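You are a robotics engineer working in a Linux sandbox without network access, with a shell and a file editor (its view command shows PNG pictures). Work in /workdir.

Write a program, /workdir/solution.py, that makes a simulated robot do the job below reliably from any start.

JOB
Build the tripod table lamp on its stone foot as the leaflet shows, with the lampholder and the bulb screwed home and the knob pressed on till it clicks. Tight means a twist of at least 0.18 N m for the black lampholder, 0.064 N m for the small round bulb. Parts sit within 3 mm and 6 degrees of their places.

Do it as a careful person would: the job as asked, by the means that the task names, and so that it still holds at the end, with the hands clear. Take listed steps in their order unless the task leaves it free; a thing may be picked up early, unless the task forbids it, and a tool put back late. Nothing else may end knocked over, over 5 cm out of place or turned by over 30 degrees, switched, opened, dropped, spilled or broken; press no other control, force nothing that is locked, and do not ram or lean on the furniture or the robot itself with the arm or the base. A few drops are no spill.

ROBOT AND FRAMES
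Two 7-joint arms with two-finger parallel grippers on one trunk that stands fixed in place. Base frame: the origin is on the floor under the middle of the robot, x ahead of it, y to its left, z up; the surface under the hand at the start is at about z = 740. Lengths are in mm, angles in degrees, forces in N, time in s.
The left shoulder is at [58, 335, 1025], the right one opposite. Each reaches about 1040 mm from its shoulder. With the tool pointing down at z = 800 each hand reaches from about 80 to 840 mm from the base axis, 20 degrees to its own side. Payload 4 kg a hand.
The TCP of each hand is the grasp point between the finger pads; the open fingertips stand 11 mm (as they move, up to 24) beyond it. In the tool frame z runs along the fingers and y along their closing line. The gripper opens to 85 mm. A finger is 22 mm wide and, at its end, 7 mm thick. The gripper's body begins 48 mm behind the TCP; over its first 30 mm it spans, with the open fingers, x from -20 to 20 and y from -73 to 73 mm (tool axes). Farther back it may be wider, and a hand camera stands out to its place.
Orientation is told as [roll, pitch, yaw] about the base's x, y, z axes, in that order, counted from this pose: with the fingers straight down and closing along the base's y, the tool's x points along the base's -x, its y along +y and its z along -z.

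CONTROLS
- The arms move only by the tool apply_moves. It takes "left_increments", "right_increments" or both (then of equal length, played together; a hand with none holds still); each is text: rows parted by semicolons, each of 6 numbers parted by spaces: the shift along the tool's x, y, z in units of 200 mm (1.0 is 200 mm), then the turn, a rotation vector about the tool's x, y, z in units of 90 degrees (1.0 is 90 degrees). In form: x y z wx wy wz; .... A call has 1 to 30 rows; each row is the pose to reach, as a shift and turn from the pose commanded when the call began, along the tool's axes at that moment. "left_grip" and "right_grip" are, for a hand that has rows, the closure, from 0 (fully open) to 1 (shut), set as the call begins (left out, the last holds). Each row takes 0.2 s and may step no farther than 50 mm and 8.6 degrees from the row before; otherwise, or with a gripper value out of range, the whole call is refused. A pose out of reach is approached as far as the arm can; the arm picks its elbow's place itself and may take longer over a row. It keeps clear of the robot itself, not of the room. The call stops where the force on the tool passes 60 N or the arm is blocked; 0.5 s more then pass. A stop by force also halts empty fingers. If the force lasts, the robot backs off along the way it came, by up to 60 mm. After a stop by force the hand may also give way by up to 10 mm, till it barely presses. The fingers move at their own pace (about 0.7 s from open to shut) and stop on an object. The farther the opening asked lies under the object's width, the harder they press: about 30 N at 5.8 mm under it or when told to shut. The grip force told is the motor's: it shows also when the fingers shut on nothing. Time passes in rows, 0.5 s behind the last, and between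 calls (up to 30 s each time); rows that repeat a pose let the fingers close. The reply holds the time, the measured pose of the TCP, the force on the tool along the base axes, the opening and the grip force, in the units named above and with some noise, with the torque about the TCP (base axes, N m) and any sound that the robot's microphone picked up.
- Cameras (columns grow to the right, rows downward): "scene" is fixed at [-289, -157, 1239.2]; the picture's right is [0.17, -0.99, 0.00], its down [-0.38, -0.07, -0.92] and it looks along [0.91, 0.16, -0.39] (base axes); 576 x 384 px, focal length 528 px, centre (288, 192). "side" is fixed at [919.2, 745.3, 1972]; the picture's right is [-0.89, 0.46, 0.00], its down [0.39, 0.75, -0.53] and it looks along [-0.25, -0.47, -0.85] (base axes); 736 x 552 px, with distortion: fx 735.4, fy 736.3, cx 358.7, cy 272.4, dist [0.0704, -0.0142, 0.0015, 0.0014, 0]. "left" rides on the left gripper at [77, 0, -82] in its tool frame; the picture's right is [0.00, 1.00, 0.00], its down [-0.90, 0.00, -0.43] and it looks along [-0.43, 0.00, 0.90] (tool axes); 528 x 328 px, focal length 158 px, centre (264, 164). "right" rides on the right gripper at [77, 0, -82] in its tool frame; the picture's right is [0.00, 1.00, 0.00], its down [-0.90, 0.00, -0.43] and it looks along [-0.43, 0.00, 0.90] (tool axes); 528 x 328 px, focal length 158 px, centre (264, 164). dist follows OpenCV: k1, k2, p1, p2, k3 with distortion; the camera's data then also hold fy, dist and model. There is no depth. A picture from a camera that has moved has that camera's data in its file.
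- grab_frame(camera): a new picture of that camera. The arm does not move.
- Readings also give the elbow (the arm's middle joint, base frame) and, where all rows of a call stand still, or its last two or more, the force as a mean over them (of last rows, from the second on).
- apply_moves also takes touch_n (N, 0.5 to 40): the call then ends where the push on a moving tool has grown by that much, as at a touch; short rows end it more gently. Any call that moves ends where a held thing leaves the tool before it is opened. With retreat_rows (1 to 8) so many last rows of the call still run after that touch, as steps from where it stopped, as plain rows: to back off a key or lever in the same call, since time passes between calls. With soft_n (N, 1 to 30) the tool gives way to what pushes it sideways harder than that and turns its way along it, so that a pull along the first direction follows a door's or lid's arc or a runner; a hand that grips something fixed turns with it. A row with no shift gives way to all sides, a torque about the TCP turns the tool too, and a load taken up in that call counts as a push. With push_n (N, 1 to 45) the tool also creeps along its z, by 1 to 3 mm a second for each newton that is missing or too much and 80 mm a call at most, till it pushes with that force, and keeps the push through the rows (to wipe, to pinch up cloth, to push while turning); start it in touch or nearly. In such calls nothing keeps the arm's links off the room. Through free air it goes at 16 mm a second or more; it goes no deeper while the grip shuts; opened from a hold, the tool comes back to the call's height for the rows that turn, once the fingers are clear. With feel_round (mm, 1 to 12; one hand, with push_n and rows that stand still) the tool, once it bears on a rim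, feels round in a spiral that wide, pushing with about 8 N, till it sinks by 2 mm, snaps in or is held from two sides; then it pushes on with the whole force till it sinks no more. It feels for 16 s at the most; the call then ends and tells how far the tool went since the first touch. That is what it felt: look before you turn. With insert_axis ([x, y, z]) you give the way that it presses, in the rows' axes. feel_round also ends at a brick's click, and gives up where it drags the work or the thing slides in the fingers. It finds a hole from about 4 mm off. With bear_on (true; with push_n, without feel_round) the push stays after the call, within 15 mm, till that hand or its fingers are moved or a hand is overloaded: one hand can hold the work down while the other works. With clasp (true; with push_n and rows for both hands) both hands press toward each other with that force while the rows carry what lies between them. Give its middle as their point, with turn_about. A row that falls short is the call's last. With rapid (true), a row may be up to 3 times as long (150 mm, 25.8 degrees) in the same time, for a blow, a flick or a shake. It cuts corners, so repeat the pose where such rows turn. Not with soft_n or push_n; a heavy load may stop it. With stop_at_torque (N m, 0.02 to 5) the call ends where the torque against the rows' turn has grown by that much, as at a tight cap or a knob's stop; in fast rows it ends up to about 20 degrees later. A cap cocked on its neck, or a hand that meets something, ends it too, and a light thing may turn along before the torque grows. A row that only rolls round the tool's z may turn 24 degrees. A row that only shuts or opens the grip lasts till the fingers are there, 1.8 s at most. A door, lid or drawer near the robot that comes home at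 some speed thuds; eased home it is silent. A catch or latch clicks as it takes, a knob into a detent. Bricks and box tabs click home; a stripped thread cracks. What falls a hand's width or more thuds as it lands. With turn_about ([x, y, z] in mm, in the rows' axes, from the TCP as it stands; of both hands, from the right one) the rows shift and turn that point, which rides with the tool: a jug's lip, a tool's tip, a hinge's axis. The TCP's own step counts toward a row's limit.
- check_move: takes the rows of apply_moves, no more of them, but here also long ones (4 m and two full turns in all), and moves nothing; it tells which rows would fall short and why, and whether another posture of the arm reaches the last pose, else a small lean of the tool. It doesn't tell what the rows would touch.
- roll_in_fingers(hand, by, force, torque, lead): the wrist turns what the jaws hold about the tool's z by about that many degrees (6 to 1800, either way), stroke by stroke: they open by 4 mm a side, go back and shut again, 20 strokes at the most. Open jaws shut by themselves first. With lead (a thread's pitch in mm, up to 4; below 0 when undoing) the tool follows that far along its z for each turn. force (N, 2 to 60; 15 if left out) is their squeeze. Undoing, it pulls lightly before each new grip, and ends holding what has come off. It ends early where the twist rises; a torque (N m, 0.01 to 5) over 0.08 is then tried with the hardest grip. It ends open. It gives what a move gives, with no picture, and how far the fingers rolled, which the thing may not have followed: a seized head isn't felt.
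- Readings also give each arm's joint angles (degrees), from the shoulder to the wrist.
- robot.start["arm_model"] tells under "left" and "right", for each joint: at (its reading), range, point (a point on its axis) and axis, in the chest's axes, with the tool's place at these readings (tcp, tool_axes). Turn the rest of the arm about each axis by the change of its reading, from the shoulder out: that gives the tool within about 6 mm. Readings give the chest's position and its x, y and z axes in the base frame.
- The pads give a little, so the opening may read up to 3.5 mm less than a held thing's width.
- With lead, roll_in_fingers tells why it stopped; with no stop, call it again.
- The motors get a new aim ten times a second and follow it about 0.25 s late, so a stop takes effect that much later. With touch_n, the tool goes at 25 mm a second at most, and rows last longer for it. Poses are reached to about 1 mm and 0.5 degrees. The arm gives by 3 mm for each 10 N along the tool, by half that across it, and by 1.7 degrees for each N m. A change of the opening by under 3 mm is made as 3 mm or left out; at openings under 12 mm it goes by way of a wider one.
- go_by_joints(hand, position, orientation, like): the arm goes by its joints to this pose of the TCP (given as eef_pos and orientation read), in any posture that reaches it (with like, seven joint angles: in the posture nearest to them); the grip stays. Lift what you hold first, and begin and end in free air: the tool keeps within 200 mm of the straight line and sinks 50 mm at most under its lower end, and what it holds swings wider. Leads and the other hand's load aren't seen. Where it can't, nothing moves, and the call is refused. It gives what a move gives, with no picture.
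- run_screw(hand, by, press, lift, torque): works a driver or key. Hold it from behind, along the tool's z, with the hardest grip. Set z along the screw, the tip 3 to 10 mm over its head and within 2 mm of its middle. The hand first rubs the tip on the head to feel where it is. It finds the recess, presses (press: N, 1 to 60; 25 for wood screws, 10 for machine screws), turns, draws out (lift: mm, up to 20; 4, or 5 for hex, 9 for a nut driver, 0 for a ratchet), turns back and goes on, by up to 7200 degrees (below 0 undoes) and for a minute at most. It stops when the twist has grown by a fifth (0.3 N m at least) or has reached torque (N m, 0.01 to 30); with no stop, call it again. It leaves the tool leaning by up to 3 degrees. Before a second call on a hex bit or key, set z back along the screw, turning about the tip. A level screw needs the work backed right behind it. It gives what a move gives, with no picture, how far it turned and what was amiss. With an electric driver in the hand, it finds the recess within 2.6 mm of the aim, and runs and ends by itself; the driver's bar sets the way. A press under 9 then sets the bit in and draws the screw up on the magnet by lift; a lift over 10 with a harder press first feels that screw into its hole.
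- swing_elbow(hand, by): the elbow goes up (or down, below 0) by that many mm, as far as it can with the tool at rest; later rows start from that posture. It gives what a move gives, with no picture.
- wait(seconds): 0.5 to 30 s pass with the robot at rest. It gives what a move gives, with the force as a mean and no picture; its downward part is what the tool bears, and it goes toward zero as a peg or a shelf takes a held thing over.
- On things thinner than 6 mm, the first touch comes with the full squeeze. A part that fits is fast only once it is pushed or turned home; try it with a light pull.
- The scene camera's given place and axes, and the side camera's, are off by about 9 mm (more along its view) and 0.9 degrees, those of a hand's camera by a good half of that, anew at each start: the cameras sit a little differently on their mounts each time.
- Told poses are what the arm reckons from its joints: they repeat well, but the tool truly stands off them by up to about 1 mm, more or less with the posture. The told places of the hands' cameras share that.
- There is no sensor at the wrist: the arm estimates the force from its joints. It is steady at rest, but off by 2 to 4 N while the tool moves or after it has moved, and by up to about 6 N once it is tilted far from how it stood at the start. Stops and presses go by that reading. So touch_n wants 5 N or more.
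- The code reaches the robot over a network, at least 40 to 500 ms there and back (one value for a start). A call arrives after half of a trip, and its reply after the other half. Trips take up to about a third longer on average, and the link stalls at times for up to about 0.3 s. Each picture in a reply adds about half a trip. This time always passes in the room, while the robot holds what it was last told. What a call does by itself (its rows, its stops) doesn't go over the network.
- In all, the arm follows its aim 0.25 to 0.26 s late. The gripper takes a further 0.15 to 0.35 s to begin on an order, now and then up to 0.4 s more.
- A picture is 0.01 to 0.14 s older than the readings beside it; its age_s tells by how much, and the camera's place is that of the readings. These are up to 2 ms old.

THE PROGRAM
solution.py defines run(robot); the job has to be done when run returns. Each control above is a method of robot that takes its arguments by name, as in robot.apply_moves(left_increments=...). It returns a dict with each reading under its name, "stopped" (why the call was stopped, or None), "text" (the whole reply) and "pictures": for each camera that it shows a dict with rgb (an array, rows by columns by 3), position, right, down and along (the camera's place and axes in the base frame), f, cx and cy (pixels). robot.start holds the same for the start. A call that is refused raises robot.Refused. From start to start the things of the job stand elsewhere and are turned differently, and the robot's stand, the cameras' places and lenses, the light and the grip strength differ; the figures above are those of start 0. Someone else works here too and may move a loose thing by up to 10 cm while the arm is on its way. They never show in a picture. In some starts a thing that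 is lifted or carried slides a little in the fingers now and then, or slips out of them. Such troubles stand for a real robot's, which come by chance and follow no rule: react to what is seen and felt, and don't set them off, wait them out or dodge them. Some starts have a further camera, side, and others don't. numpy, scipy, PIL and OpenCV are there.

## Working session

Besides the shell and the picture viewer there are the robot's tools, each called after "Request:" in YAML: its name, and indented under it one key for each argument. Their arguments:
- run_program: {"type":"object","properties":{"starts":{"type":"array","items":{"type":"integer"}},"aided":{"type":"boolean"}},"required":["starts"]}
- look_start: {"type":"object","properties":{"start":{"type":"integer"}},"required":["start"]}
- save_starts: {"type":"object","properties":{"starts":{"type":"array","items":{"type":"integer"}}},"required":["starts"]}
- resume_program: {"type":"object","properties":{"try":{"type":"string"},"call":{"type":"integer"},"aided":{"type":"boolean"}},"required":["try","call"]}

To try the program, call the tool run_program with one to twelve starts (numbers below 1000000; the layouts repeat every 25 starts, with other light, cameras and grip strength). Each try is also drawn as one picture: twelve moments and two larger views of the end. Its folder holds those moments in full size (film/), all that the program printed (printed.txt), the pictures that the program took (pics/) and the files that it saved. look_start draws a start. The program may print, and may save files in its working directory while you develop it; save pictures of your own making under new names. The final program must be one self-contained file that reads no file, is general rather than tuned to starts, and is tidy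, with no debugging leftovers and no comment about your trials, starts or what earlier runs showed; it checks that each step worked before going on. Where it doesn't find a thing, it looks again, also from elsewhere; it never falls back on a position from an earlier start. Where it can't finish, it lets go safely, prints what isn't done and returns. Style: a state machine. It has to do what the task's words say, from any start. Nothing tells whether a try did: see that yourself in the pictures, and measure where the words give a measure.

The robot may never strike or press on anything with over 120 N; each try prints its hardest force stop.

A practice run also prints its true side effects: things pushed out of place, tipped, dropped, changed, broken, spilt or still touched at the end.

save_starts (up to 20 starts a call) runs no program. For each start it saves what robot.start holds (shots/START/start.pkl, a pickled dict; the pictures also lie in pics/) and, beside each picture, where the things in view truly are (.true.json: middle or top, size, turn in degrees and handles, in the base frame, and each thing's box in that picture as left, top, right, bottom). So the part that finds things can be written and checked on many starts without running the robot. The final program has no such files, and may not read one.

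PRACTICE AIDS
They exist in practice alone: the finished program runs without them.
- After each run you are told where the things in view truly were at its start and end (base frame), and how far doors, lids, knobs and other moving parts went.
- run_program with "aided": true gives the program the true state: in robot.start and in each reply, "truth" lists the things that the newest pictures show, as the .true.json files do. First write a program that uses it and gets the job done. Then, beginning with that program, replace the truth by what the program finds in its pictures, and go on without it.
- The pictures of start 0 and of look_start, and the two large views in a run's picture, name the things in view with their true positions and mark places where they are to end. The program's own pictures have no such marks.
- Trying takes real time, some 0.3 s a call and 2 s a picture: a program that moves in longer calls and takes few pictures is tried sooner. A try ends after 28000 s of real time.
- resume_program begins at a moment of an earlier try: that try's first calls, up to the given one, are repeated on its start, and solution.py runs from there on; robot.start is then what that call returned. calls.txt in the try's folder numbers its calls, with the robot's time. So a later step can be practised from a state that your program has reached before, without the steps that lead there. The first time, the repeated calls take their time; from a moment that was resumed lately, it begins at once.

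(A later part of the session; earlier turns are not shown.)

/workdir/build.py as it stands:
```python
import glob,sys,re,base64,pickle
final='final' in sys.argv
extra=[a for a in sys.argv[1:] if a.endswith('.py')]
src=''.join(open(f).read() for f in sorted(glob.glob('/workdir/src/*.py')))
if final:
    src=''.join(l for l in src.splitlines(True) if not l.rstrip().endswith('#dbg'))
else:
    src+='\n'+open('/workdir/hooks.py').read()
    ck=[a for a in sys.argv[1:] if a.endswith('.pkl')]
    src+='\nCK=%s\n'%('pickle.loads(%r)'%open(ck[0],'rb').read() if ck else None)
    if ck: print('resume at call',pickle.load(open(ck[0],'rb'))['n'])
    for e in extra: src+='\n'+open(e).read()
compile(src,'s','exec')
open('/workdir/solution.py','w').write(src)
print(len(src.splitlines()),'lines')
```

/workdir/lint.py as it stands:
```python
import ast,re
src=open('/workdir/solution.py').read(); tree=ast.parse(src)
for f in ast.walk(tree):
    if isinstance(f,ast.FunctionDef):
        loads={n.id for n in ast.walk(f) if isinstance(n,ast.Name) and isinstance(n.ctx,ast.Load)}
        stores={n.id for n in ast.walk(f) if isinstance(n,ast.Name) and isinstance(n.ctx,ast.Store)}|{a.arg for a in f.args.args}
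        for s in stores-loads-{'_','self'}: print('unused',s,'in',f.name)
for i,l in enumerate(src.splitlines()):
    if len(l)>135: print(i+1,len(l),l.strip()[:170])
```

```bash
cd /workdir; ./lg.sh 043_start274 | tail -120; cat src/f_hands.py | sed -n 1,260p
```

```text
[270|0] ===== leg 3 right 25.00 180.00 -13.65
[274|1] confirm rack [0.07 0.27 0.] 0.02 0.92 79
[274|1] confirm leg 3 [0.04 0. 0.] 0.94 38
[278|2] confirm rack [0.23 -0.07 0.] 0.03 0.89 67
[278|2] confirm leg 3 [0.15 0.04 0.] 0.89 36
[281|2] grasp leg 3 op 10.10 off [0.58 0.07 -0.83] [-0.24 -0.27 -0.16]
[284|3] track leg 3 [0.1 -0.2] turn [0. 0.] under [0.01 0.01 0.22] margin 0.0 
[290|4] confirm foot [0.12 -0.44 0.] 0.22 0.91 167
[300|5] track end on [-0.45 -3.] -1.83 10.57
[300|5] TROUBLE the leg 3 has slid in the fingers
[362|12] settle foot [-0.2 0.15 0.] 13.01 0.87 908
[362|12] settle shade [-0.31 -0.73 0.] 46.98 0.96 627
[362|12] settle board [0.02 0.29 0.] -136.92 0.94 1573
[362|12] settle rack [0.18 -0.45 0.] -136.83 0.94 119
[362|12] settle tube [-0.06 -0.81 0.] 0.00 0.89 244
[363|12] settle cup [0.36 -0.7 0.] -0.00 0.83 328
[363|12] settle collar [0.25 -0.16 0.] -0.00 0.95 329
[363|12] mount left [-0.23 -1.86 1.33 0.4 -0.47 0.04 -0.54]
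[384|13] inspect 0.85 [-0.23 -0.13] 0.35
[386|14] track leg 3 [0.1 -0.2] turn [0. 0.] under [0.1 -0. 0.2] margin 0.0 
[401|15] confirm foot [-0.09 0.37 0.] 0.05 0.95 170
[413|16] track leg 3 [0. -1.7] turn [0. -2.65] under [3.45 -3.73 2.59] margin 8.1 
[413|16] confirm foot [0.77 -0.07 0.] -0.20 0.88 108
[415|16] offset [0. 0.]
[420|16] try leg 3 level 20.6 off [-0.14 0.04] F [2.2 -1. 2.8]
[422|17] track leg 3 [-2.12 -3.38] turn [0. -9.9] under [13.16 -14.19 7.09] margin 0.6 
[422|17] offset [0.65 -0.7]
[428|17] try leg 3 level 21.2 off [0.46 -0.16] F [2.8 -0.7 1.7]
[430|18] track leg 3 [-1.35 -4.2] turn [0. -9.72] under [12.73 -13.74 8.05] margin 8.0 
[430|18] offset [-0.65 0.7]
[436|18] try leg 3 level 21.0 off [-0.74 0.54] F [3.3 0.9 2.5]
[439|19] track leg 3 [-3.07 -3.85] turn [0. -10.18] under [14.17 -15.29 7.29] margin 0.0 
[439|19] offset [0.93 0.21]
[444|19] try leg 3 level 21.7 off [1.56 0.13] F [1.4 -1.2 2.9]
[446|20] track leg 3 [-2.57 -3.03] turn [0. -9.9] under [13.33 -14.38 6.58] margin 5.8 
[446|20] offset [-0.28 -0.91]
[452|20] try leg 3 level 20.4 off [-0.72 -0.55] F [2.2 -0.2 1.]
[454|21] track leg 3 [-1.4 -2.1] turn [0. 2.] under [-0.79 0.85 0.66] margin -0.0 
[454|21] offset [0.28 0.91]
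[459|21] try leg 3 level 21.6 off [0.57 1.21] F [0.4 -1.1 2.1]
[461|22] track leg 3 [-0.08 -0.32] turn [0. 0.] under [0.14 -0.15 0.26] margin -0.0 
[461|22] offset [-0.93 -0.21]
[469|22] try leg 3 level 7.8 off [-0.72 -0.25] F [0.8 -0.2 1.9]
[473|23] confirm foot [-0.59 -0.05 0.] 0.51 0.93 148
[473|23] check leg 3 [0.02 0.15 -0.05] [0.42 -0.21 0.38] 0.77 26
[473|23] END ['collar', 'bead', 'sleeve', 'cup', 'holder', 'cover', 'bulb', 'tube', 'shade']


# ---------------------------------------------------------------- parts and grips

TILTS = {25: 0, 15: 2, 35: 3, 0: 6, 45: 8, 55: 14, -15: 16}
ROUND = np.arange(0, 360, 15)
HOLDER_SEAT = 160.4
HOLDER_TOP = HOLDER_SEAT + 34


class Part:
    """How a part is held and where it goes.

    It is `width` wide in the fingers, whose lowest corner is `low` above its underside and which bear
    `bearing_at` above that. The levels are those of its underside above the table: it passes over the
    lamp at `top`, meets its mate at `mouth`, comes to `rest`, and after screwing or pressing is at `seat`.
    """

    stands = True

    def __init__(self, width, low, bearing_at, top, mouth, rest, seat=None, spins=ROUND, tilts=TILTS, slack=16.0):
        self.width, self.low, self.bearing_at = width, low, bearing_at
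        self.top, self.mouth, self.rest, self.seat = top, mouth, rest, seat or rest
        self.spins, self.tilts, self.wide = spins, tilts, min(FULL_OPENING, width + slack)

    def grips(self):
        """The ways to hold it, as (cost, the tool in the part's frame)."""
        for tilt, cost in self.tilts.items():
            side, t = (1 if tilt >= 0 else -1), np.radians(abs(tilt))
            ahead = (PAD_HALF - 0.1 * abs(tilt) - self.bearing_at * np.sin(t)) / np.cos(t)
            R = tool_axes(0, tilt)
            grip = Frame(np.array([-side * ahead, 0, self.low]) - R @ (-side * PAD_HALF, 0, finger_tip(self.width)), R)
            for half_turn in (0, 180)[:1 if self.spins is ROUND else 2]:
                yield cost, standing(0, 0, 0, half_turn) * grip

    def pinches(self, shape):
        """The lines on which the fingers can close however it lies, as (cost, width, its spin, a frame with y along the line)."""
        for spin in self.spins:
            yield 0, self.width, spin, Frame((0, 0, self.low + self.bearing_at))
        if shape.height < 40:
            yield 4, shape.height, 0, Frame(shape.middle, turn((90, 0, 0)))

    def paths(self, scene):
        """The ways onto the foot, as frames of the part on the foot: from its seat up to where it comes in."""
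        return [[standing(0, 0, z) for z in (self.seat, self.top + 14)]]

    def homes(self, scene):
        """The free slots that it fits into, as (tray, frame)."""
        return []


class Knob(Part):
    def paths(self, scene):
        return [[standing(SHAFT_OUT, 0, z) for z in (self.seat, self.top + 25)]]


class Pipe(Part):
    def pinches(self, shape):
        for (cost, width, spin, line), end in itertools.product(super().pinches(shape), (Frame(), shape.flip)):
            yield cost, width, spin, end * line


class Bulb(Part):
    def homes(self, scene):
        return [("board", BOARD_SLOTS["bulb"])]


class Leg(Part):
    stands = False

    def pinches(self, shape):
        yield 0, 12, 0, Frame((-41, 0, 109), turn((0, 0, 90)))
        for cost, x, z in ((0, -26, 84), (2, -31, 93), (4, -20.5, 58), (8, -10, 37)):
            yield cost, self.width, 0, Frame((x, 0, z))
            yield cost, 11, 0, Frame((x, 0, z), turn((0, -27, 0)) @ turn((0, 0, 90)))

    def homes(self, scene):
        taken = [slot.p for slot in scene.slots("rack").values()]
        return [("rack", standing(20.45, slot.p[1], 0, yaw) * standing(-20.45, -slot.p[1], 0) * slot)
                for slot in RACK_SLOTS.values() for yaw in (0, 180) if all(norm(slot.p - other) > 10 for other in taken)]

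    def grips(self):
        for lean, cost in ((15, 0), (7, 1), (25, 1), (0, 3), (35, 5), (-10, 8), (-20, 12)):
            for x, z, extra in ((-26, 84, 0), (-31, 93, 2), (-35, 103, 5)):
                for azimuth, tilt, blind in ((0, -lean, 0), (180, lean, 14 if 0 < lean < 20 else 3)):
                    R = tool_axes(azimuth, tilt)
                    yield cost + extra + blind, Frame(np.array([x, 0, z]) - R[:, 2] * (finger_tip(self.width) - 11), R)

    def paths(self, scene):
        taken = [slot.yaw for name, slot in scene.slots("foot").items() if name in RACK_SLOTS]
        way = ((0, self.seat), (0, self.top + 10), (16, self.top + 22))
        return [[standing(0, 0, 0, angle) * standing(SOCKET_OUT + x, 0, z) for x, z in way]
                for angle in SOCKET_ANGLES if all(abs(wrap(angle - other)) > 30 for other in taken)]


LEG = Leg(10, 0, 0, FOOT_TOP, FOOT_TOP, FOOT_TOP - SOCKET_DEPTH, spins=(0,), slack=10)
FOOT = Part(8, 135, 12, 0, 0, 0, slack=22)
PARTS = {
    "knob": Knob(22, 4, 7, SHAFT_TOP, SHAFT_TOP, 24.5, 23, tilts={15: 0, 25: 2, 35: 6}),
    "leg 1": LEG,
    "leg 2": LEG,
    "leg 3": LEG,
    "collar": Part(41, 2.5, 8, ROD_TOP, ROD_TOP - 12, 109.6),
    "bead": Part(26, 2.5, 6, ROD_TOP, ROD_TOP, 125.6),
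    "sleeve": Part(15, 3, 8, ROD_TOP, ROD_TOP, 141.5),
    "cup": Part(62, 2, 6, ROD_TOP, ROD_TOP, 157.5),
    "holder": Part(26, 17, 9, ROD_TOP, ROD_TOP, 166.2, HOLDER_SEAT, tilts={0: 0}),
    "cover": Pipe(33, 15, 10, HOLDER_TOP, HOLDER_TOP, HOLDER_SEAT),
    "bulb": Bulb(39, 36, 11, HOLDER_TOP, HOLDER_TOP, 186.3, 177, tilts={0: 0}),
    "tube": Pipe(56, 66, 14, 244, ROD_TOP, HOLDER_SEAT, slack=22),
    "shade": Part(62, 83, 10, 253, 169.5, 162, spins=(0, 120, 240), slack=18),
}
THREADS = {"holder": (1.25, 0.34), "bulb": (2.8, 0.125)}  # lead in mm, tightening torque in N m


def levelled(frame, pivot=(0, 0, 0)):
    """The nearest pose with a level closing line that leaves this point of the tool where it is."""
    pose = Pose(frame.p, bearing(frame.R[:, 1]) + 90, np.degrees(np.arctan2(frame.R[2, 0], -frame.R[2, 2])))
    return pose.shifted(frame.out(pivot) - pose.out(pivot))


def merit(arm, frames, opening, cloud, beat=-1e3):
    """How good a row of tool poses is for this arm, or None if it won't do or can't beat a given merit."""
    poses = [levelled(frame) for frame in frames]
    ease = min(arm.ease(pose) for pose in poses)
    worth = -14 * np.exp(-max(ease, 0) / 18) - abs(arm.twist(poses[0])) / 60
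    if ease < 0 or worth < beat:
        return None
    room = clearance(poses[0], opening, cloud)
    for a, b in zip(poses, poses[1:]):
        steps = int(norm(b.p - a.p) / 14) + 1
        for i in range(steps):
            if room < 0.5:
                return None
            room = min(room, clearance(a.shifted((b.p - a.p) * (i + 1) / steps), opening, cloud))
    return None if room < 0.5 else worth - 20 * np.exp(-room / 3)


def best_path(arm, paths, grip, opening, cloud):
    """Of these paths of a part, the best for the arm that holds it with this grip: (merit, path), or None."""
    best = None
    for path in sorted(paths, key=lambda path: abs(arm.twist(levelled(path[0] * grip)))):
        worth = merit(arm, [frame * grip for frame in path], opening, cloud, best[0] if best else -1e3)
        if worth is not None and (not best or worth > best[0]):
            best = (worth, path)
    return best


# Who takes a part: with which grip, bearing `width` apart and opening to `wide`, and the part spun by how much.
# Its path is told in the frame of a base (the foot or a tray), or with no base ends on the table.
Plan = collections.namedtuple("Plan", "worth hand grip width wide spin base path")


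def plan_put(scene, name, hand, grip):
    """The best way onto the foot for a part held with this grip, or None."""
    part, foot = PARTS[name], scene["foot"].frame
    paths = [[foot * spun(frame, spin) for frame in path] for path in part.paths(scene) for spin in part.spins]
    best = best_path(hand, paths, grip, part.wide, scene.cloud([name]))
    return best and Plan(best[0], hand, grip, part.width, part.wide, 0, "foot", [foot.inverse() * frame for frame in best[1]])


def stands_ready(scene, name):
    return name in scene.riders or PARTS[name].stands and scene[name].frame.lean < 5


def plan_part(scene, name, hands):
    """The best way to take a part and put it on the foot, or None."""
    thing, part, cloud = scene[name], PARTS[name], scene.cloud([name])
    lifts = [[spun(thing.frame, spin).shifted(UP * z) for z in (0, 35)] for spin in part.spins]
    best = None
    for (cost, grip), hand in itertools.product(sorted(part.grips(), key=lambda way: way[0]), hands * stands_ready(scene, name)):
        cost += 0 if hand.mount.fitted else 3
        take = (not best or -cost - 1 > best.worth) and best_path(hand, lifts, grip, part.wide, cloud)
        put = take and (not best or take[0] - cost - 0.5 > best.worth) and plan_put(scene, name, hand, grip)
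        if put and (not best or take[0] + put.worth - cost > best.worth):
            best = put._replace(worth=take[0] + put.worth - cost, spin=take[1][0].yaw - thing.frame.yaw)
    return best


STEEPEST = (-42, 67)
OFF_LEVEL = 22.0


def slope(frame):
    """How far a tool's closing line is off level."""
    return float(np.degrees(np.arcsin(min(1.0, abs(frame.R[2, 1])))))


def workable(frame, off_level):
    return slope(frame) < off_level and STEEPEST[0] < levelled(frame).tilt < STEEPEST[1]


def drawn_up(grip, width, shape, frame, margin):
    """The grip drawn up till the fingertips are this much above the lowest point of the part, which lies at this frame."""
    tips = (frame * grip).out([(x, 0, finger_tip(width)) for x in (-PAD_HALF, PAD_HALF)])
    lift = max(0.0, frame.out(shape.cloud)[:, 2].min() + margin - tips[:, 2].min())
    return grip * Frame((frame * grip).R[2] * (lift, 0, lift))


def free_spots(scene, name, hand):
    """A few places on the table, clear of the other things and of where the part is now, and handy for this arm."""
    places = area(scene["foot"].frame.p, 450, 15, TABLE_Z)
    gaps, inside = cKDTree(scene.cloud()[:, :2]).query(places[:, :2])[0], -scene.ground.distance(places + UP * 200)
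    awkward = np.abs(np.linalg.norm(places - hand.shoulder, axis=1) - 600) + np.maximum(0, -places[:, 1] * hand.outward)
    size = np.linalg.norm(WHOLE[name.split()[0]].cloud - WHOLE[name.split()[0]].middle, axis=1).max()
    worths, spots = np.minimum(gaps, 100) + np.minimum(inside, 60) - awkward / 4, []
    for k in np.argsort(-worths):
        if gaps[k] > min(size, 76) + 8 and inside[k] > 0 and len(spots) < 4 and all(norm(places[k] - spot) > 70 for spot in spots):
            spots.append(places[k])
    return spots


def berths(scene, name, hand, axes):
    """Where a part can be put down, as (cost, base, paths): ready for use and at no cost, or lying, or turned as it is."""
    kind, part, spots = name.split()[0], PARTS[name], free_spots(scene, name, hand)
    for tray, slot in () if part.stands else part.homes(scene):
        mouth = scene[tray].frame.out(slot.out(UP * 7))
        yield 0, tray, [[standing(*mouth[:2], TABLE_Z + z, (scene[tray].frame * slot).yaw) for z in (slot.p[2], 36, 50)]]
    rests = [(30 * bool(frame.lean), frame) for _, frame in RESTS[kind][not part.stands:] if frame.lean < 179]
    for cost, rest in rests + [(0, WHOLE[kind].flip)] * (kind in EITHER_WAY_UP) + [(45, WHOLE[kind].laid(axes))]:
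        yield cost, None, [[standing(*spot, yaw).shifted(UP * z) * rest for z in (0, 40)]
                           for spot in spots for yaw in range(0, 360, 20)]


class Prospects:
    """The merit of the step that would follow if a part were put down here or there; where there is none, chance picks the place."""

    def __init__(self, scene, name, hands):
        self.scene, self.name, self.hands, self.known = scene, name, hands, {}
        self.shape, self.random = WHOLE[name.split()[0]], np.random.default_rng(int(100 * norm(scene[name].frame.p)))

    def key(self, frame):
        return tuple(np.round(frame.out([(0, 0, 0), (0, 0, 50), self.shape.middle]), -1).ravel())

    def at_most(self, frame):
        return self.known.get(self.key(frame), 0.0)

    def worth(self, base, frame):
        if self.key(frame) not in self.known:
            scene, name = self.scene.copy(), self.name
            scene.place(name, frame * self.shape.flip if name in EITHER_WAY_UP and frame.lean > 135 else frame, self.shape)
            if base:
                scene.seat(name, base, scene[base].frame.inverse() * frame)
            ready = stands_ready(scene, name)
            plan = plan_part(scene, name, self.hands) if ready else plan_rest(scene, name, self.hands, True)
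            self.known[self.key(frame)] = plan.worth if plan else -50.0 if ready else self.random.uniform(-150, -90)
        return self.known[self.key(frame)]


def plan_down(scene, take, name, ways, prospects=None, beat=-1e3, fixed=False):
    """Adds the best of these berths to the plan for taking a part, or gives None. Unless fixed, the grip is drawn up to suit."""
    shape, cloud, best = WHOLE[name.split()[0]], scene.cloud([name]), None
    for cost, base, paths in ways:
        if paths and take.worth - cost > beat and workable(paths[0][0] * take.grip, 3 if base else 9):
            grip = take.grip if fixed else drawn_up(take.grip, take.width, shape, paths[0][0], -3)
            so_far, origin = take.worth - cost - norm(grip.p - take.grip.p) / 2, scene[base].frame if base else Frame()
            for path in paths:
                needed = beat + 0.5 - so_far - (prospects.at_most(path[0]) if prospects else 0)
                worth = merit(take.hand, [frame * grip for frame in path], take.wide, cloud, needed) if needed < 0 else None
                if worth is not None and worth > needed:
```

```bash
cd /workdir; sed -n 260,489p src/f_hands.py
```

```text
                if worth is not None and worth > needed:
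                    worth += so_far + (prospects.worth(base, path[0]) if prospects else 0)
                    if worth > beat:
                        on_base = [origin.inverse() * frame for frame in path]
                        beat, best = worth, take._replace(worth=worth, grip=grip, base=base, path=on_base)
    return best


def pickups(thing, part):
    """The grips on a part as it lies, as (cost, width, spin, grip); the cheapest first."""
    grips = []
    for cost, width, spin, line in part.pinches(thing.shape):
        frame = spun(thing.frame, spin)
        for angle, side in itertools.product(range(5, 360, 10), (0, 180)) if slope(frame * line) < OFF_LEVEL else ():
            deep = line * Frame(R=turn((0, angle, 0))) * standing(0, 0, 9 - finger_tip(width), side)
            if workable(frame * deep, OFF_LEVEL):
                grip = drawn_up(deep, width, thing.shape, frame, 2)
                awkward = norm(grip.p - deep.p) / 2 + slope(frame * grip) / 2 + abs(levelled(frame * grip).tilt - 10) / 15
                grips.append((cost + awkward, width, spin, grip))
    return sorted(grips, key=lambda way: way[0])


def plan_rest(scene, name, hands, last=False):
    """The best way to take a part as it lies and put it down better, or None. With last, it has to be ready for use then."""
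    thing, cloud, best = scene[name], scene.cloud([name]), None
    grips, prospects = pickups(thing, PARTS[name]), None if last else Prospects(scene, name, hands)
    ways = {(hand, spin): list(berths(scene, name, hand, spun(thing.frame, spin).R))
            for hand in hands for spin in {way[2] for way in grips}}
    for final, (cost, width, spin, grip), hand in itertools.product((True, False)[:2 - last], grips, hands):
        frame, cost, beat = spun(thing.frame, spin), cost + (0 if hand.mount.fitted else 3), best.worth if best else -1e3
        useful = [(price, base, paths) for price, base, paths in ways[hand, spin]
                  if paths and final == (not price) and -price - cost > beat and workable(paths[0][0] * grip, 9)]
        take = merit(hand, [frame.shifted(UP * z) * grip for z in (0, 35)], width + 9, cloud, beat + cost) if useful else None
        if take is not None and clearance(frame * grip, width + 4, thing.cloud) > 0:
            taking = Plan(take - cost, hand, grip, width, width + 9, spin, None, None)
            best = plan_down(scene, taking, name, useful, prospects, beat) or best
    return best


def plan_shift(scene, site, hands):
    """The best way to carry the foot by its rod to a site, or None."""
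    foot, cloud = scene["foot"].frame, scene.cloud(["foot"])
    swing = wrap(site.yaw - foot.yaw)
    shares = np.linspace(0, 1, int(abs(swing) / 30) + 2)
    way = [spun(foot, swing * share).shifted((site.p - foot.p) * share + UP * 30) for share in shares]
    paths = [[spun(frame, spin) for frame in (foot, *way, site)] for spin in ROUND]
    ways = [(best_path(hand, paths, grip, FOOT.wide, cloud), cost, hand, grip) for cost, grip in FOOT.grips() for hand in hands]
    plans = [Plan(way[0] - cost, hand, grip, FOOT.width, FOOT.wide, way[1][0].yaw - foot.yaw, None, way[1])
             for way, cost, hand, grip in ways if way]
    return max(plans, key=lambda plan: plan.worth, default=None)


def rehearse(scene, site, hands, names, beat):
    """The merit of the hardest of these steps with the foot at this site, or None if it does not beat the one given."""
    scene, worst = scene.copy(), 0.0
    scene.place("foot", site)
    for name, for_good in [(name, False) for name in names if name == "bulb"] + [(name, True) for name in names]:
        plan = plan_part(scene, name, hands)
        if not plan or plan.worth <= beat:
            return None
        worst = min(worst, plan.worth)
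        if for_good:
            scene.seat(name, "foot", plan.path[0])
    return worst


FOOT_ROOM = 82.0
SITE_SHIFTS, SITE_WAYS = (15, 30, 45, 60, 80, 100, 120, 145, 170), np.array([0, 25, -25, 50, -50, 80, -80])
SITE_SPINS = (0, 25, -25, 55, -55, 90, -90, 120, -120, 150, -150)


def sites(scene, hands):
    """Where the foot can be put, as (cost, frame): toward the robot, on the table, and with a free straight way there."""
    foot = scene.group("foot")
    start, cloud = foot.frame.p, scene.cloud(foot.members)
    yield 0.0, foot.frame
    if not plan_shift(scene, foot.frame, hands):
        return
    low = cloud[cloud[:, 2] < TABLE_Z + 130, :2]
    middle = bearing(np.mean([hand.shoulder for hand in hands], axis=0) - start)
    for shift in [0 * UP] + [heading(way) * length for length in SITE_SHIFTS for way in middle + SITE_WAYS]:
        gaps = [np.linalg.norm(low - place[:2], axis=1).min() for place in between(start, start + shift, 12, 0)]
        on_table = scene.ground.distance(start + shift) < max(-60, scene.ground.distance(start) + 1)
        if on_table and min(gaps) > min(FOOT_ROOM, gaps[0] - 1):
            for spin in SITE_SPINS[:None if foot.members & set(RACK_SLOTS) else 5]:
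                if spin or shift.any():
                    yield 3 + norm(shift) / 9 + abs(spin) / 10, spun(foot.frame, spin).shifted(shift)


def choose_site(scene, hands, names, good_enough):
    """Where to do these steps: where the foot stands if that is good enough, else as near to it as will do; or None."""
    best = (-70.0, None)
    for cost, site in sorted(sites(scene, hands), key=lambda entry: entry[0]):
        if best[0] + cost > good_enough:
            break
        worst = rehearse(scene, site, hands, names, best[0] + cost + 0.5)
        if worst is not None and (not cost or plan_shift(scene, site, hands)):
            best = (worst - cost, site)
            log("site", cost, site.p - scene["foot"].frame.p, wrap(site.yaw - scene["foot"].frame.yaw), worst, len(names))  #dbg
    return best[1]


GENTLY = {"step": 3.5, "touch_n": 10}
PARKING_Z = 1140.0
PLAIN_POSTURE = (-50, 20, 0, 80, 0, 80, 0)


def thinned(start, poses, step, turn_step):
    """Leaves out the poses that rows of this length can skip."""
    kept, last = [], start
    for pose, following in zip(poses, poses[1:]):
        if norm(following.p - last.p) > step or np.hypot(following.azimuth - last.azimuth, following.tilt - last.tilt) > turn_step:
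            kept.append(pose)
            last = pose
    return kept + poses[-1:]


class Hand(Arm):
    """An arm with its camera and what it holds. The hold is the load's frame in the tool's."""

    def __init__(self, robot, side):
        super().__init__(robot, side)
        self.mount = Mount()
        self.load = self.hold = self.imprint = None
        self.held_at, self.slid, self.misses = 0.0, False, 0

    @property
    def skin(self):
        points = hand_skin(self.opening)
        return np.vstack([points, self.hold.out(self.load.shape.cloud)]) if self.load else points

    @property
    def carried(self):
        """Where the load is, by the arm's readings."""
        return self.tool * self.hold

    @property
    def level(self):
        return self.carried.p[2] - TABLE_Z

    def look(self):
        self.rest()
        self.mind_load()
        self.trim()
        picture = self.robot.grab_frame(camera=self.side)["pictures"][self.side]
        keep(self, picture)  #dbg
        return View(picture, self.mount, self.tool, self.opening, self.load and self.load.at(self.carried))

    def pose_for(self, frame):
        """The tool pose that puts the load at this frame."""
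        return self.near(levelled(frame * self.hold.inverse(), self.hold.p))

    def near(self, pose):
        return Pose(pose.p, self.aim.azimuth + wrap(pose.azimuth - self.aim.azimuth), pose.tilt)

    def parked(self):
        return self.from_polar((50 * self.outward, 430, PARKING_Z, 0, 0))

    def straighten(self):
        """Goes up and, by its joints, to its parking place with the elbow on top; tells whether it did."""
        self.follow([self.within_reach(self.aim.at_height(z)) for z in np.arange(PARKING_Z, self.aim.p[2], -25)[::-1]], step=30)
        return self.tool.p[2] > PARKING_Z - 135 and self.go_by_joints(self.parked(), PLAIN_POSTURE)

    @property
    def wound_up(self):
        return abs(self.read("joint angles")[0]) > 100 or abs(self.read("joint angles")[2]) > 90

    def aloft(self, pose):
        """The pose raised till the hand and its load are above all the loose things."""
        return pose.shifted(UP * max(0.0, TRAVEL_FLOOR - pose.out(self.skin)[:, 2].min()))

    def follow(self, waypoints, **options):
        stopped = super().follow(waypoints, **options)
        self.mind_load()
        return stopped

    @property
    def emptied(self):
        return self.opening < self.held_at - 4

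    def mind_load(self):
        if self.load and self.emptied:
            raise Trouble("the %s has slipped out of the fingers" % self.load.name)

    def move(self, *waypoints, **options):
        self.sweep([self.near(pose) for pose in waypoints], **options)

    def sweep(self, waypoints, **options):
        stopped = self.follow(waypoints, **options)
        if stopped:
            raise Trouble("the %s hand was stopped: %s" % (self.side, stopped))

    def lower(self, pose, force=7.0, step=1.5):
        """Goes toward a pose till it touches something; tells whether it did."""
        return bool(self.follow([self.near(pose)], step=step, touch_n=force))

    def rise(self, by, step=10.0):
        """Goes straight up, as far as the arm reaches."""
        top = next((up for up in np.arange(by, 0, -3.0) if self.ease(self.aim.shifted(UP * up)) > -3), 0.0)
        self.move(self.aim.shifted(UP * top), step=step)

    def grasp(self, thing, grip, width):
        self.set_opening(0)
        self.rest()
        if not width - 3.5 < self.opening < width + 2:
            raise Trouble("the fingers are %.1f mm apart on the %s" % (self.opening, thing.name))
        off = self.tool.inverse() * thing.frame * grip
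        self.load, self.hold, self.imprint = thing, Frame(off.p * (1, 0, 1), turn(turn_of(off.R) * (0, 1, 0))) * grip.inverse(), None
        self.held_at, self.slid, self.misses = self.opening, False, 0
        log("grasp", thing.name, "op", self.opening, "off", off.p, turn_of(off.R))  #dbg

    def release(self, opening):
        self.load = None
        self.set_opening(opening)

    def track(self, view, others=(), touch=None):
        """Takes account of any slide of the load in the fingers; tells how far that has moved its underside."""
        self.imprint = self.imprint or Imprint(view, view.loads[0])
        if view.hidden(self.carried.out(self.imprint.points), others).mean() > 0.35:
            log("track hidden")  #dbg
            return 0.0
        slide, margin = self.imprint.slide(view, self.hold, touch)
        before, end_on = self.hold, self.load.kind == "leg" and self.hold.p[0] < 10
        if end_on and margin > (12 if self.slid else 5):
            log("track end on", slide.p[::2], turn_of(slide.R)[1], margin)  #dbg
            raise Misfit("the %s has slid in the fingers" % self.load.name)
        if not end_on and margin > (3 if self.slid or touch else 5):
            self.hold, self.slid = slide * self.hold, True
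        log("track", self.load.name, slide.p[::2], "turn", turn_of(slide.R)[:2], "under", view.tool.R @ ((slide * before).p - before.p), "margin %.1f" % margin, "SLID" if before is not self.hold else "")  #dbg
        return norm(self.hold.p - before.p)
```

```bash
cd /workdir; grep -n "def slide" -A48 src/c_vision.py | head -220; ./lg.sh 041_start274 | grep -n "leg 3" | head -80
```

```text
308:    def slide(self, view, hold, touch=None):
309-        """The likeliest slide from this hold, and by how much it beats none. A touch is a tool pose and the part's height in it."""
310-        best, fine = np.zeros(4), np.linspace(-1, 1, 9)
311-        near = grid(fine, fine, fine[::2] if self.rolls else [0], fine)
312-        for steps in (SLIDES, *[ROLLS] * self.rolls, 1.1 * near, 0.4 * near):
313-            scores = self.scores(view, hold, best + steps, touch)
314-            best = best + steps[scores.argmax()]
315-        (shift,), (axes,) = self.motions(hold, best[None])
316-        return Frame(shift, axes), scores.max() - self.scores(view, hold, 0.4 * near, touch).max()
317-
318-
319:def slide_from_aside(view, tool, opening, load):
320-    """How a load has slid in another hand's fingers, by a picture from its side: (the share of its edges seen, the slide)."""
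321-    hand = Thing("hand", tool, Shape(0, 0))
322-    hand.shape.solids = hand_solids(opening + 4)
323-    hold, found = tool.inverse() * load.frame, []
324-    for z, angle in itertools.product((-3, 3, 9), range(-15, 16, 3)):
325-        thing = Thing(load.name, tool * Frame(UP * z, turn((0, angle, 0))) * hold, WHOLE[load.kind])
326-        fit([view], {thing: (4, 0, 4, 0, 4, 0)}, (3, 2, 1.5), [hand], tool.R, pivot=hold.inverse().p)
327-        slide = tool.inverse() * thing.frame * hold.inverse()
328-        found.append((support([view], thing, [hand], 0.7)[0], slide))
329-    return max(found, key=lambda entry: entry[0] - 0.003 * norm(entry[1].p))
330-
331-
332-def likeness(views, shape, places, axes=EYE, patches=None):
333-    """How well the colours in the pictures agree with the shape standing at each of these places, with these axes or each its own."""
334-    score, scale = np.zeros(len(places)), 0.0
335-    for colour, points, weight in patches or shape.patches:
336-        at = places[:, None] + points @ np.swapaxes(axes, -1, -2)
337-        total, count = np.zeros(len(places)), np.zeros(len(places))
338-        for view in views:
339-            share, seen = view.sample(colour, at)
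340-            trust = seen * np.minimum(1.0, 400 / np.linalg.norm(places - view.camera.p, axis=1))[:, None] ** 3
341-            total += (share * trust).sum(axis=1)
342-            count += trust.sum(axis=1)
343-        score += weight * total / (count + 0.12 * len(points))
344-        scale += max(weight, 0)
345-    return score / scale
346-
347-
348-def scan(views, shape, places, turns, count=3):
349-    """The likeliest frames of a shape among these places and turns, by colour."""
350-    rough_patches = [(colour, points[::max(1, len(points) // 4)], weight) for colour, points, weight in shape.patches[:2]]
351-    found = []
352-    for axes in turns:
353-        rough = likeness(views, shape, places, axes, rough_patches)
354-        likely = places[np.argsort(-rough)[:300 + 3000 // len(turns)]]
355-        scores = likeness(views, shape, likely, axes)
356-        found += [(scores[i], likely[i], axes) for i in np.argsort(-scores)[:200]]
357-    best = []
358-    for _, place, axes in sorted(found, key=lambda entry: -entry[0]):
359-        if all(norm(place - other.p) > 0.5 * max(shape.radius, 15) for other in best):
360-            best.append(Frame(place, axes))
361-            if len(best) == count:
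362-                break
363-    return best
364-
365-
366-def tumbled(views, thing, middle):
367-    """A thing's frame, shifted and tipped about its middle to where the colours agree best: by ever narrower random tries."""
82:[420|38] ===== leg 3 right 25.00 180.00 -13.67
84:[424|39] confirm leg 3 [0.03 0. 0.] 0.95 38
86:[430|40] confirm leg 3 [0.1 0.07 0.] 0.86 36
87:[434|40] grasp leg 3 op 10.10 off [-0.8 -0.06 0.66] [-0. -0.07 -0.24]
88:[437|41] track leg 3 [-0.2 0.3] turn [0. -0.1] under [-0.17 -0.16 -0.31] margin 0.0 
91:[457|43] TROUBLE the leg 3 has slid in the fingers
101:[548|52] track leg 3 [-0.2 0.4] turn [0. -0.1] under [-0.34 -0. -0.3] margin 0.0 
104:[570|54] TROUBLE the leg 3 has slid in the fingers
106:[590|56] track leg 3 [0.1 -0.1] turn [0. 0.] under [0.1 0. 0.1] margin 0.0 
109:[613|58] TROUBLE the leg 3 has slid in the fingers
111:[632|60] track leg 3 [0. 0.] turn [0. 0.] under [0. 0. 0.] margin 0.0 
112:[632|60] retrieve leg 3 to None [484.13 -370.36 742.53] lean 25 pick None put -0.20 width 10 worth -54.74
113:[705|65] examine leg 3 1.80 [536.91 -370.26 748.92] lean 67.0 axis [0.92 0. 0.39]
115:[710|65] ===== leg 3 right 75.00 180.00 -36.24
116:[710|65] retrieve leg 3 to None [454.93 -31.05 745.52] lean 67 pick 8.00 put 8.00 width 10 worth -36.24
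117:[723|66] confirm leg 3 [-0.12 0.32 0.] -0.17 0.95 57
118:[731|67] confirm leg 3 [0.14 -0.26 0.] 0.10 0.86 55
119:[734|67] grasp leg 3 op 10.10 off [0.37 0.11 0.44] [-0.04 0. 0.26]
120:[737|68] track leg 3 [-1.67 -1.1] turn [0. 0.9] under [-1.42 -0. -0.48] margin 1.9 
121:[816|73] examine leg 3 1.87 [511.58 -9.28 748.92] lean 67.0 axis [0.86 0.32 0.39]
123:[817|73] ===== leg 3 left 45.00 180.00 -12.55
124:[817|73] retrieve leg 3 to rack [20.45 -42. 7.8] lean 0 pick -22.00 put 45.00 width 10 worth -12.55
125:[837|74] confirm leg 3 [0.32 -0.01 0.] -0.06 0.88 55
126:[844|75] confirm leg 3 [-1.61 -0.59 0.] 0.01 0.80 44
127:[847|75] grasp leg 3 op 10.10 off [-0.3 0.07 0.2] [-0.09 0.1 0.03]
128:[850|76] track leg 3 [0.1 0.] turn [0. 0.] under [0.09 0.03 -0.04] margin 0.0 
130:[871|78] track leg 3 [0.05 0.27] turn [0. 0.] under [-0.17 -0.16 -0.16] margin -0.0 
133:[877|78] try leg 3 level 20.6 off [0.03 -0.01] F [-0.5 0.3 2.2]
134:[879|79] track leg 3 [0.23 -0.1] turn [0. 0.28] under [-0.39 -0.38 0.16] margin -0.0 
136:[887|79] try leg 3 level 6.7 off [0.73 0.59] F [0.7 -0.6 0.7]
138:[934|84] examine leg 3 2.38 [572.48 35.86 803.53] lean 3.0 axis [-0.05 -0.02 1.]
140:[934|84] seated leg 3 rack [1.38 -0.17 -0.24] 0.85
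141:[934|84] ===== leg 3 right -7.00 0.00 -4.14
143:[954|85] confirm leg 3 [-0.01 -0.11 0.] 1.00 44
145:[958|86] confirm leg 3 [0.11 -0.02 0.] 0.87 44
146:[963|86] grasp leg 3 op 10.10 off [0.31 -0.4 0.44] [-1.03 -0.14 -0.11]
147:[966|87] track leg 3 [-0.2 0.1] turn [0. 0.2] under [0.09 0.09 0.02] margin 0.0 
149:[987|89] track leg 3 [-1.47 1.2] turn [0. -1.62] under [-2.98 3.22 -1.66] margin 2.9 
152:[994|89] try leg 3 level 20.8 off [0.21 -0.31] F [0.9 -1.1 0.5]
153:[996|90] track leg 3 [-1.2 -1.25] turn [0. -1.35] under [-2.27 2.45 0.84] margin 2.4 
155:[1003|90] try leg 3 level 21.2 off [-0.18 0.56] F [0.6 -1.3 0.5]
156:[1007|91] track leg 3 [-1.62 -0.97] turn [0. -1.07] under [-2.26 2.44 0.73] margin 1.3 
158:[1016|91] try leg 3 level 7.4 off [0.42 -1.14] F [2. -0.7 2.8]
160:[1020|92] check leg 3 [0.04 0.15 -0.2] [0.18 -0.49 -0.11] 1.00 44
```

```bash
cd /workdir; python3 build.py final; python3 lint.py; grep -n "dbg\|log(\|open(\|pickle\|truth" solution.py; wc -l solution.py; cp -r src tmp/src_044; cp solution.py tmp/final_044.py
```

```text
2535 lines
unused scene in paths
unused scene in homes
unused scene in paths
unused scene in homes
unused shape in pinches
615:        logs = np.log(self.image + 4)
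844:            yellowness = np.log((rgb[::3, :, k, :2].mean(axis=-1) + 15) / (rgb[::3, :, k, 2] + 15))
2535 solution.py
```

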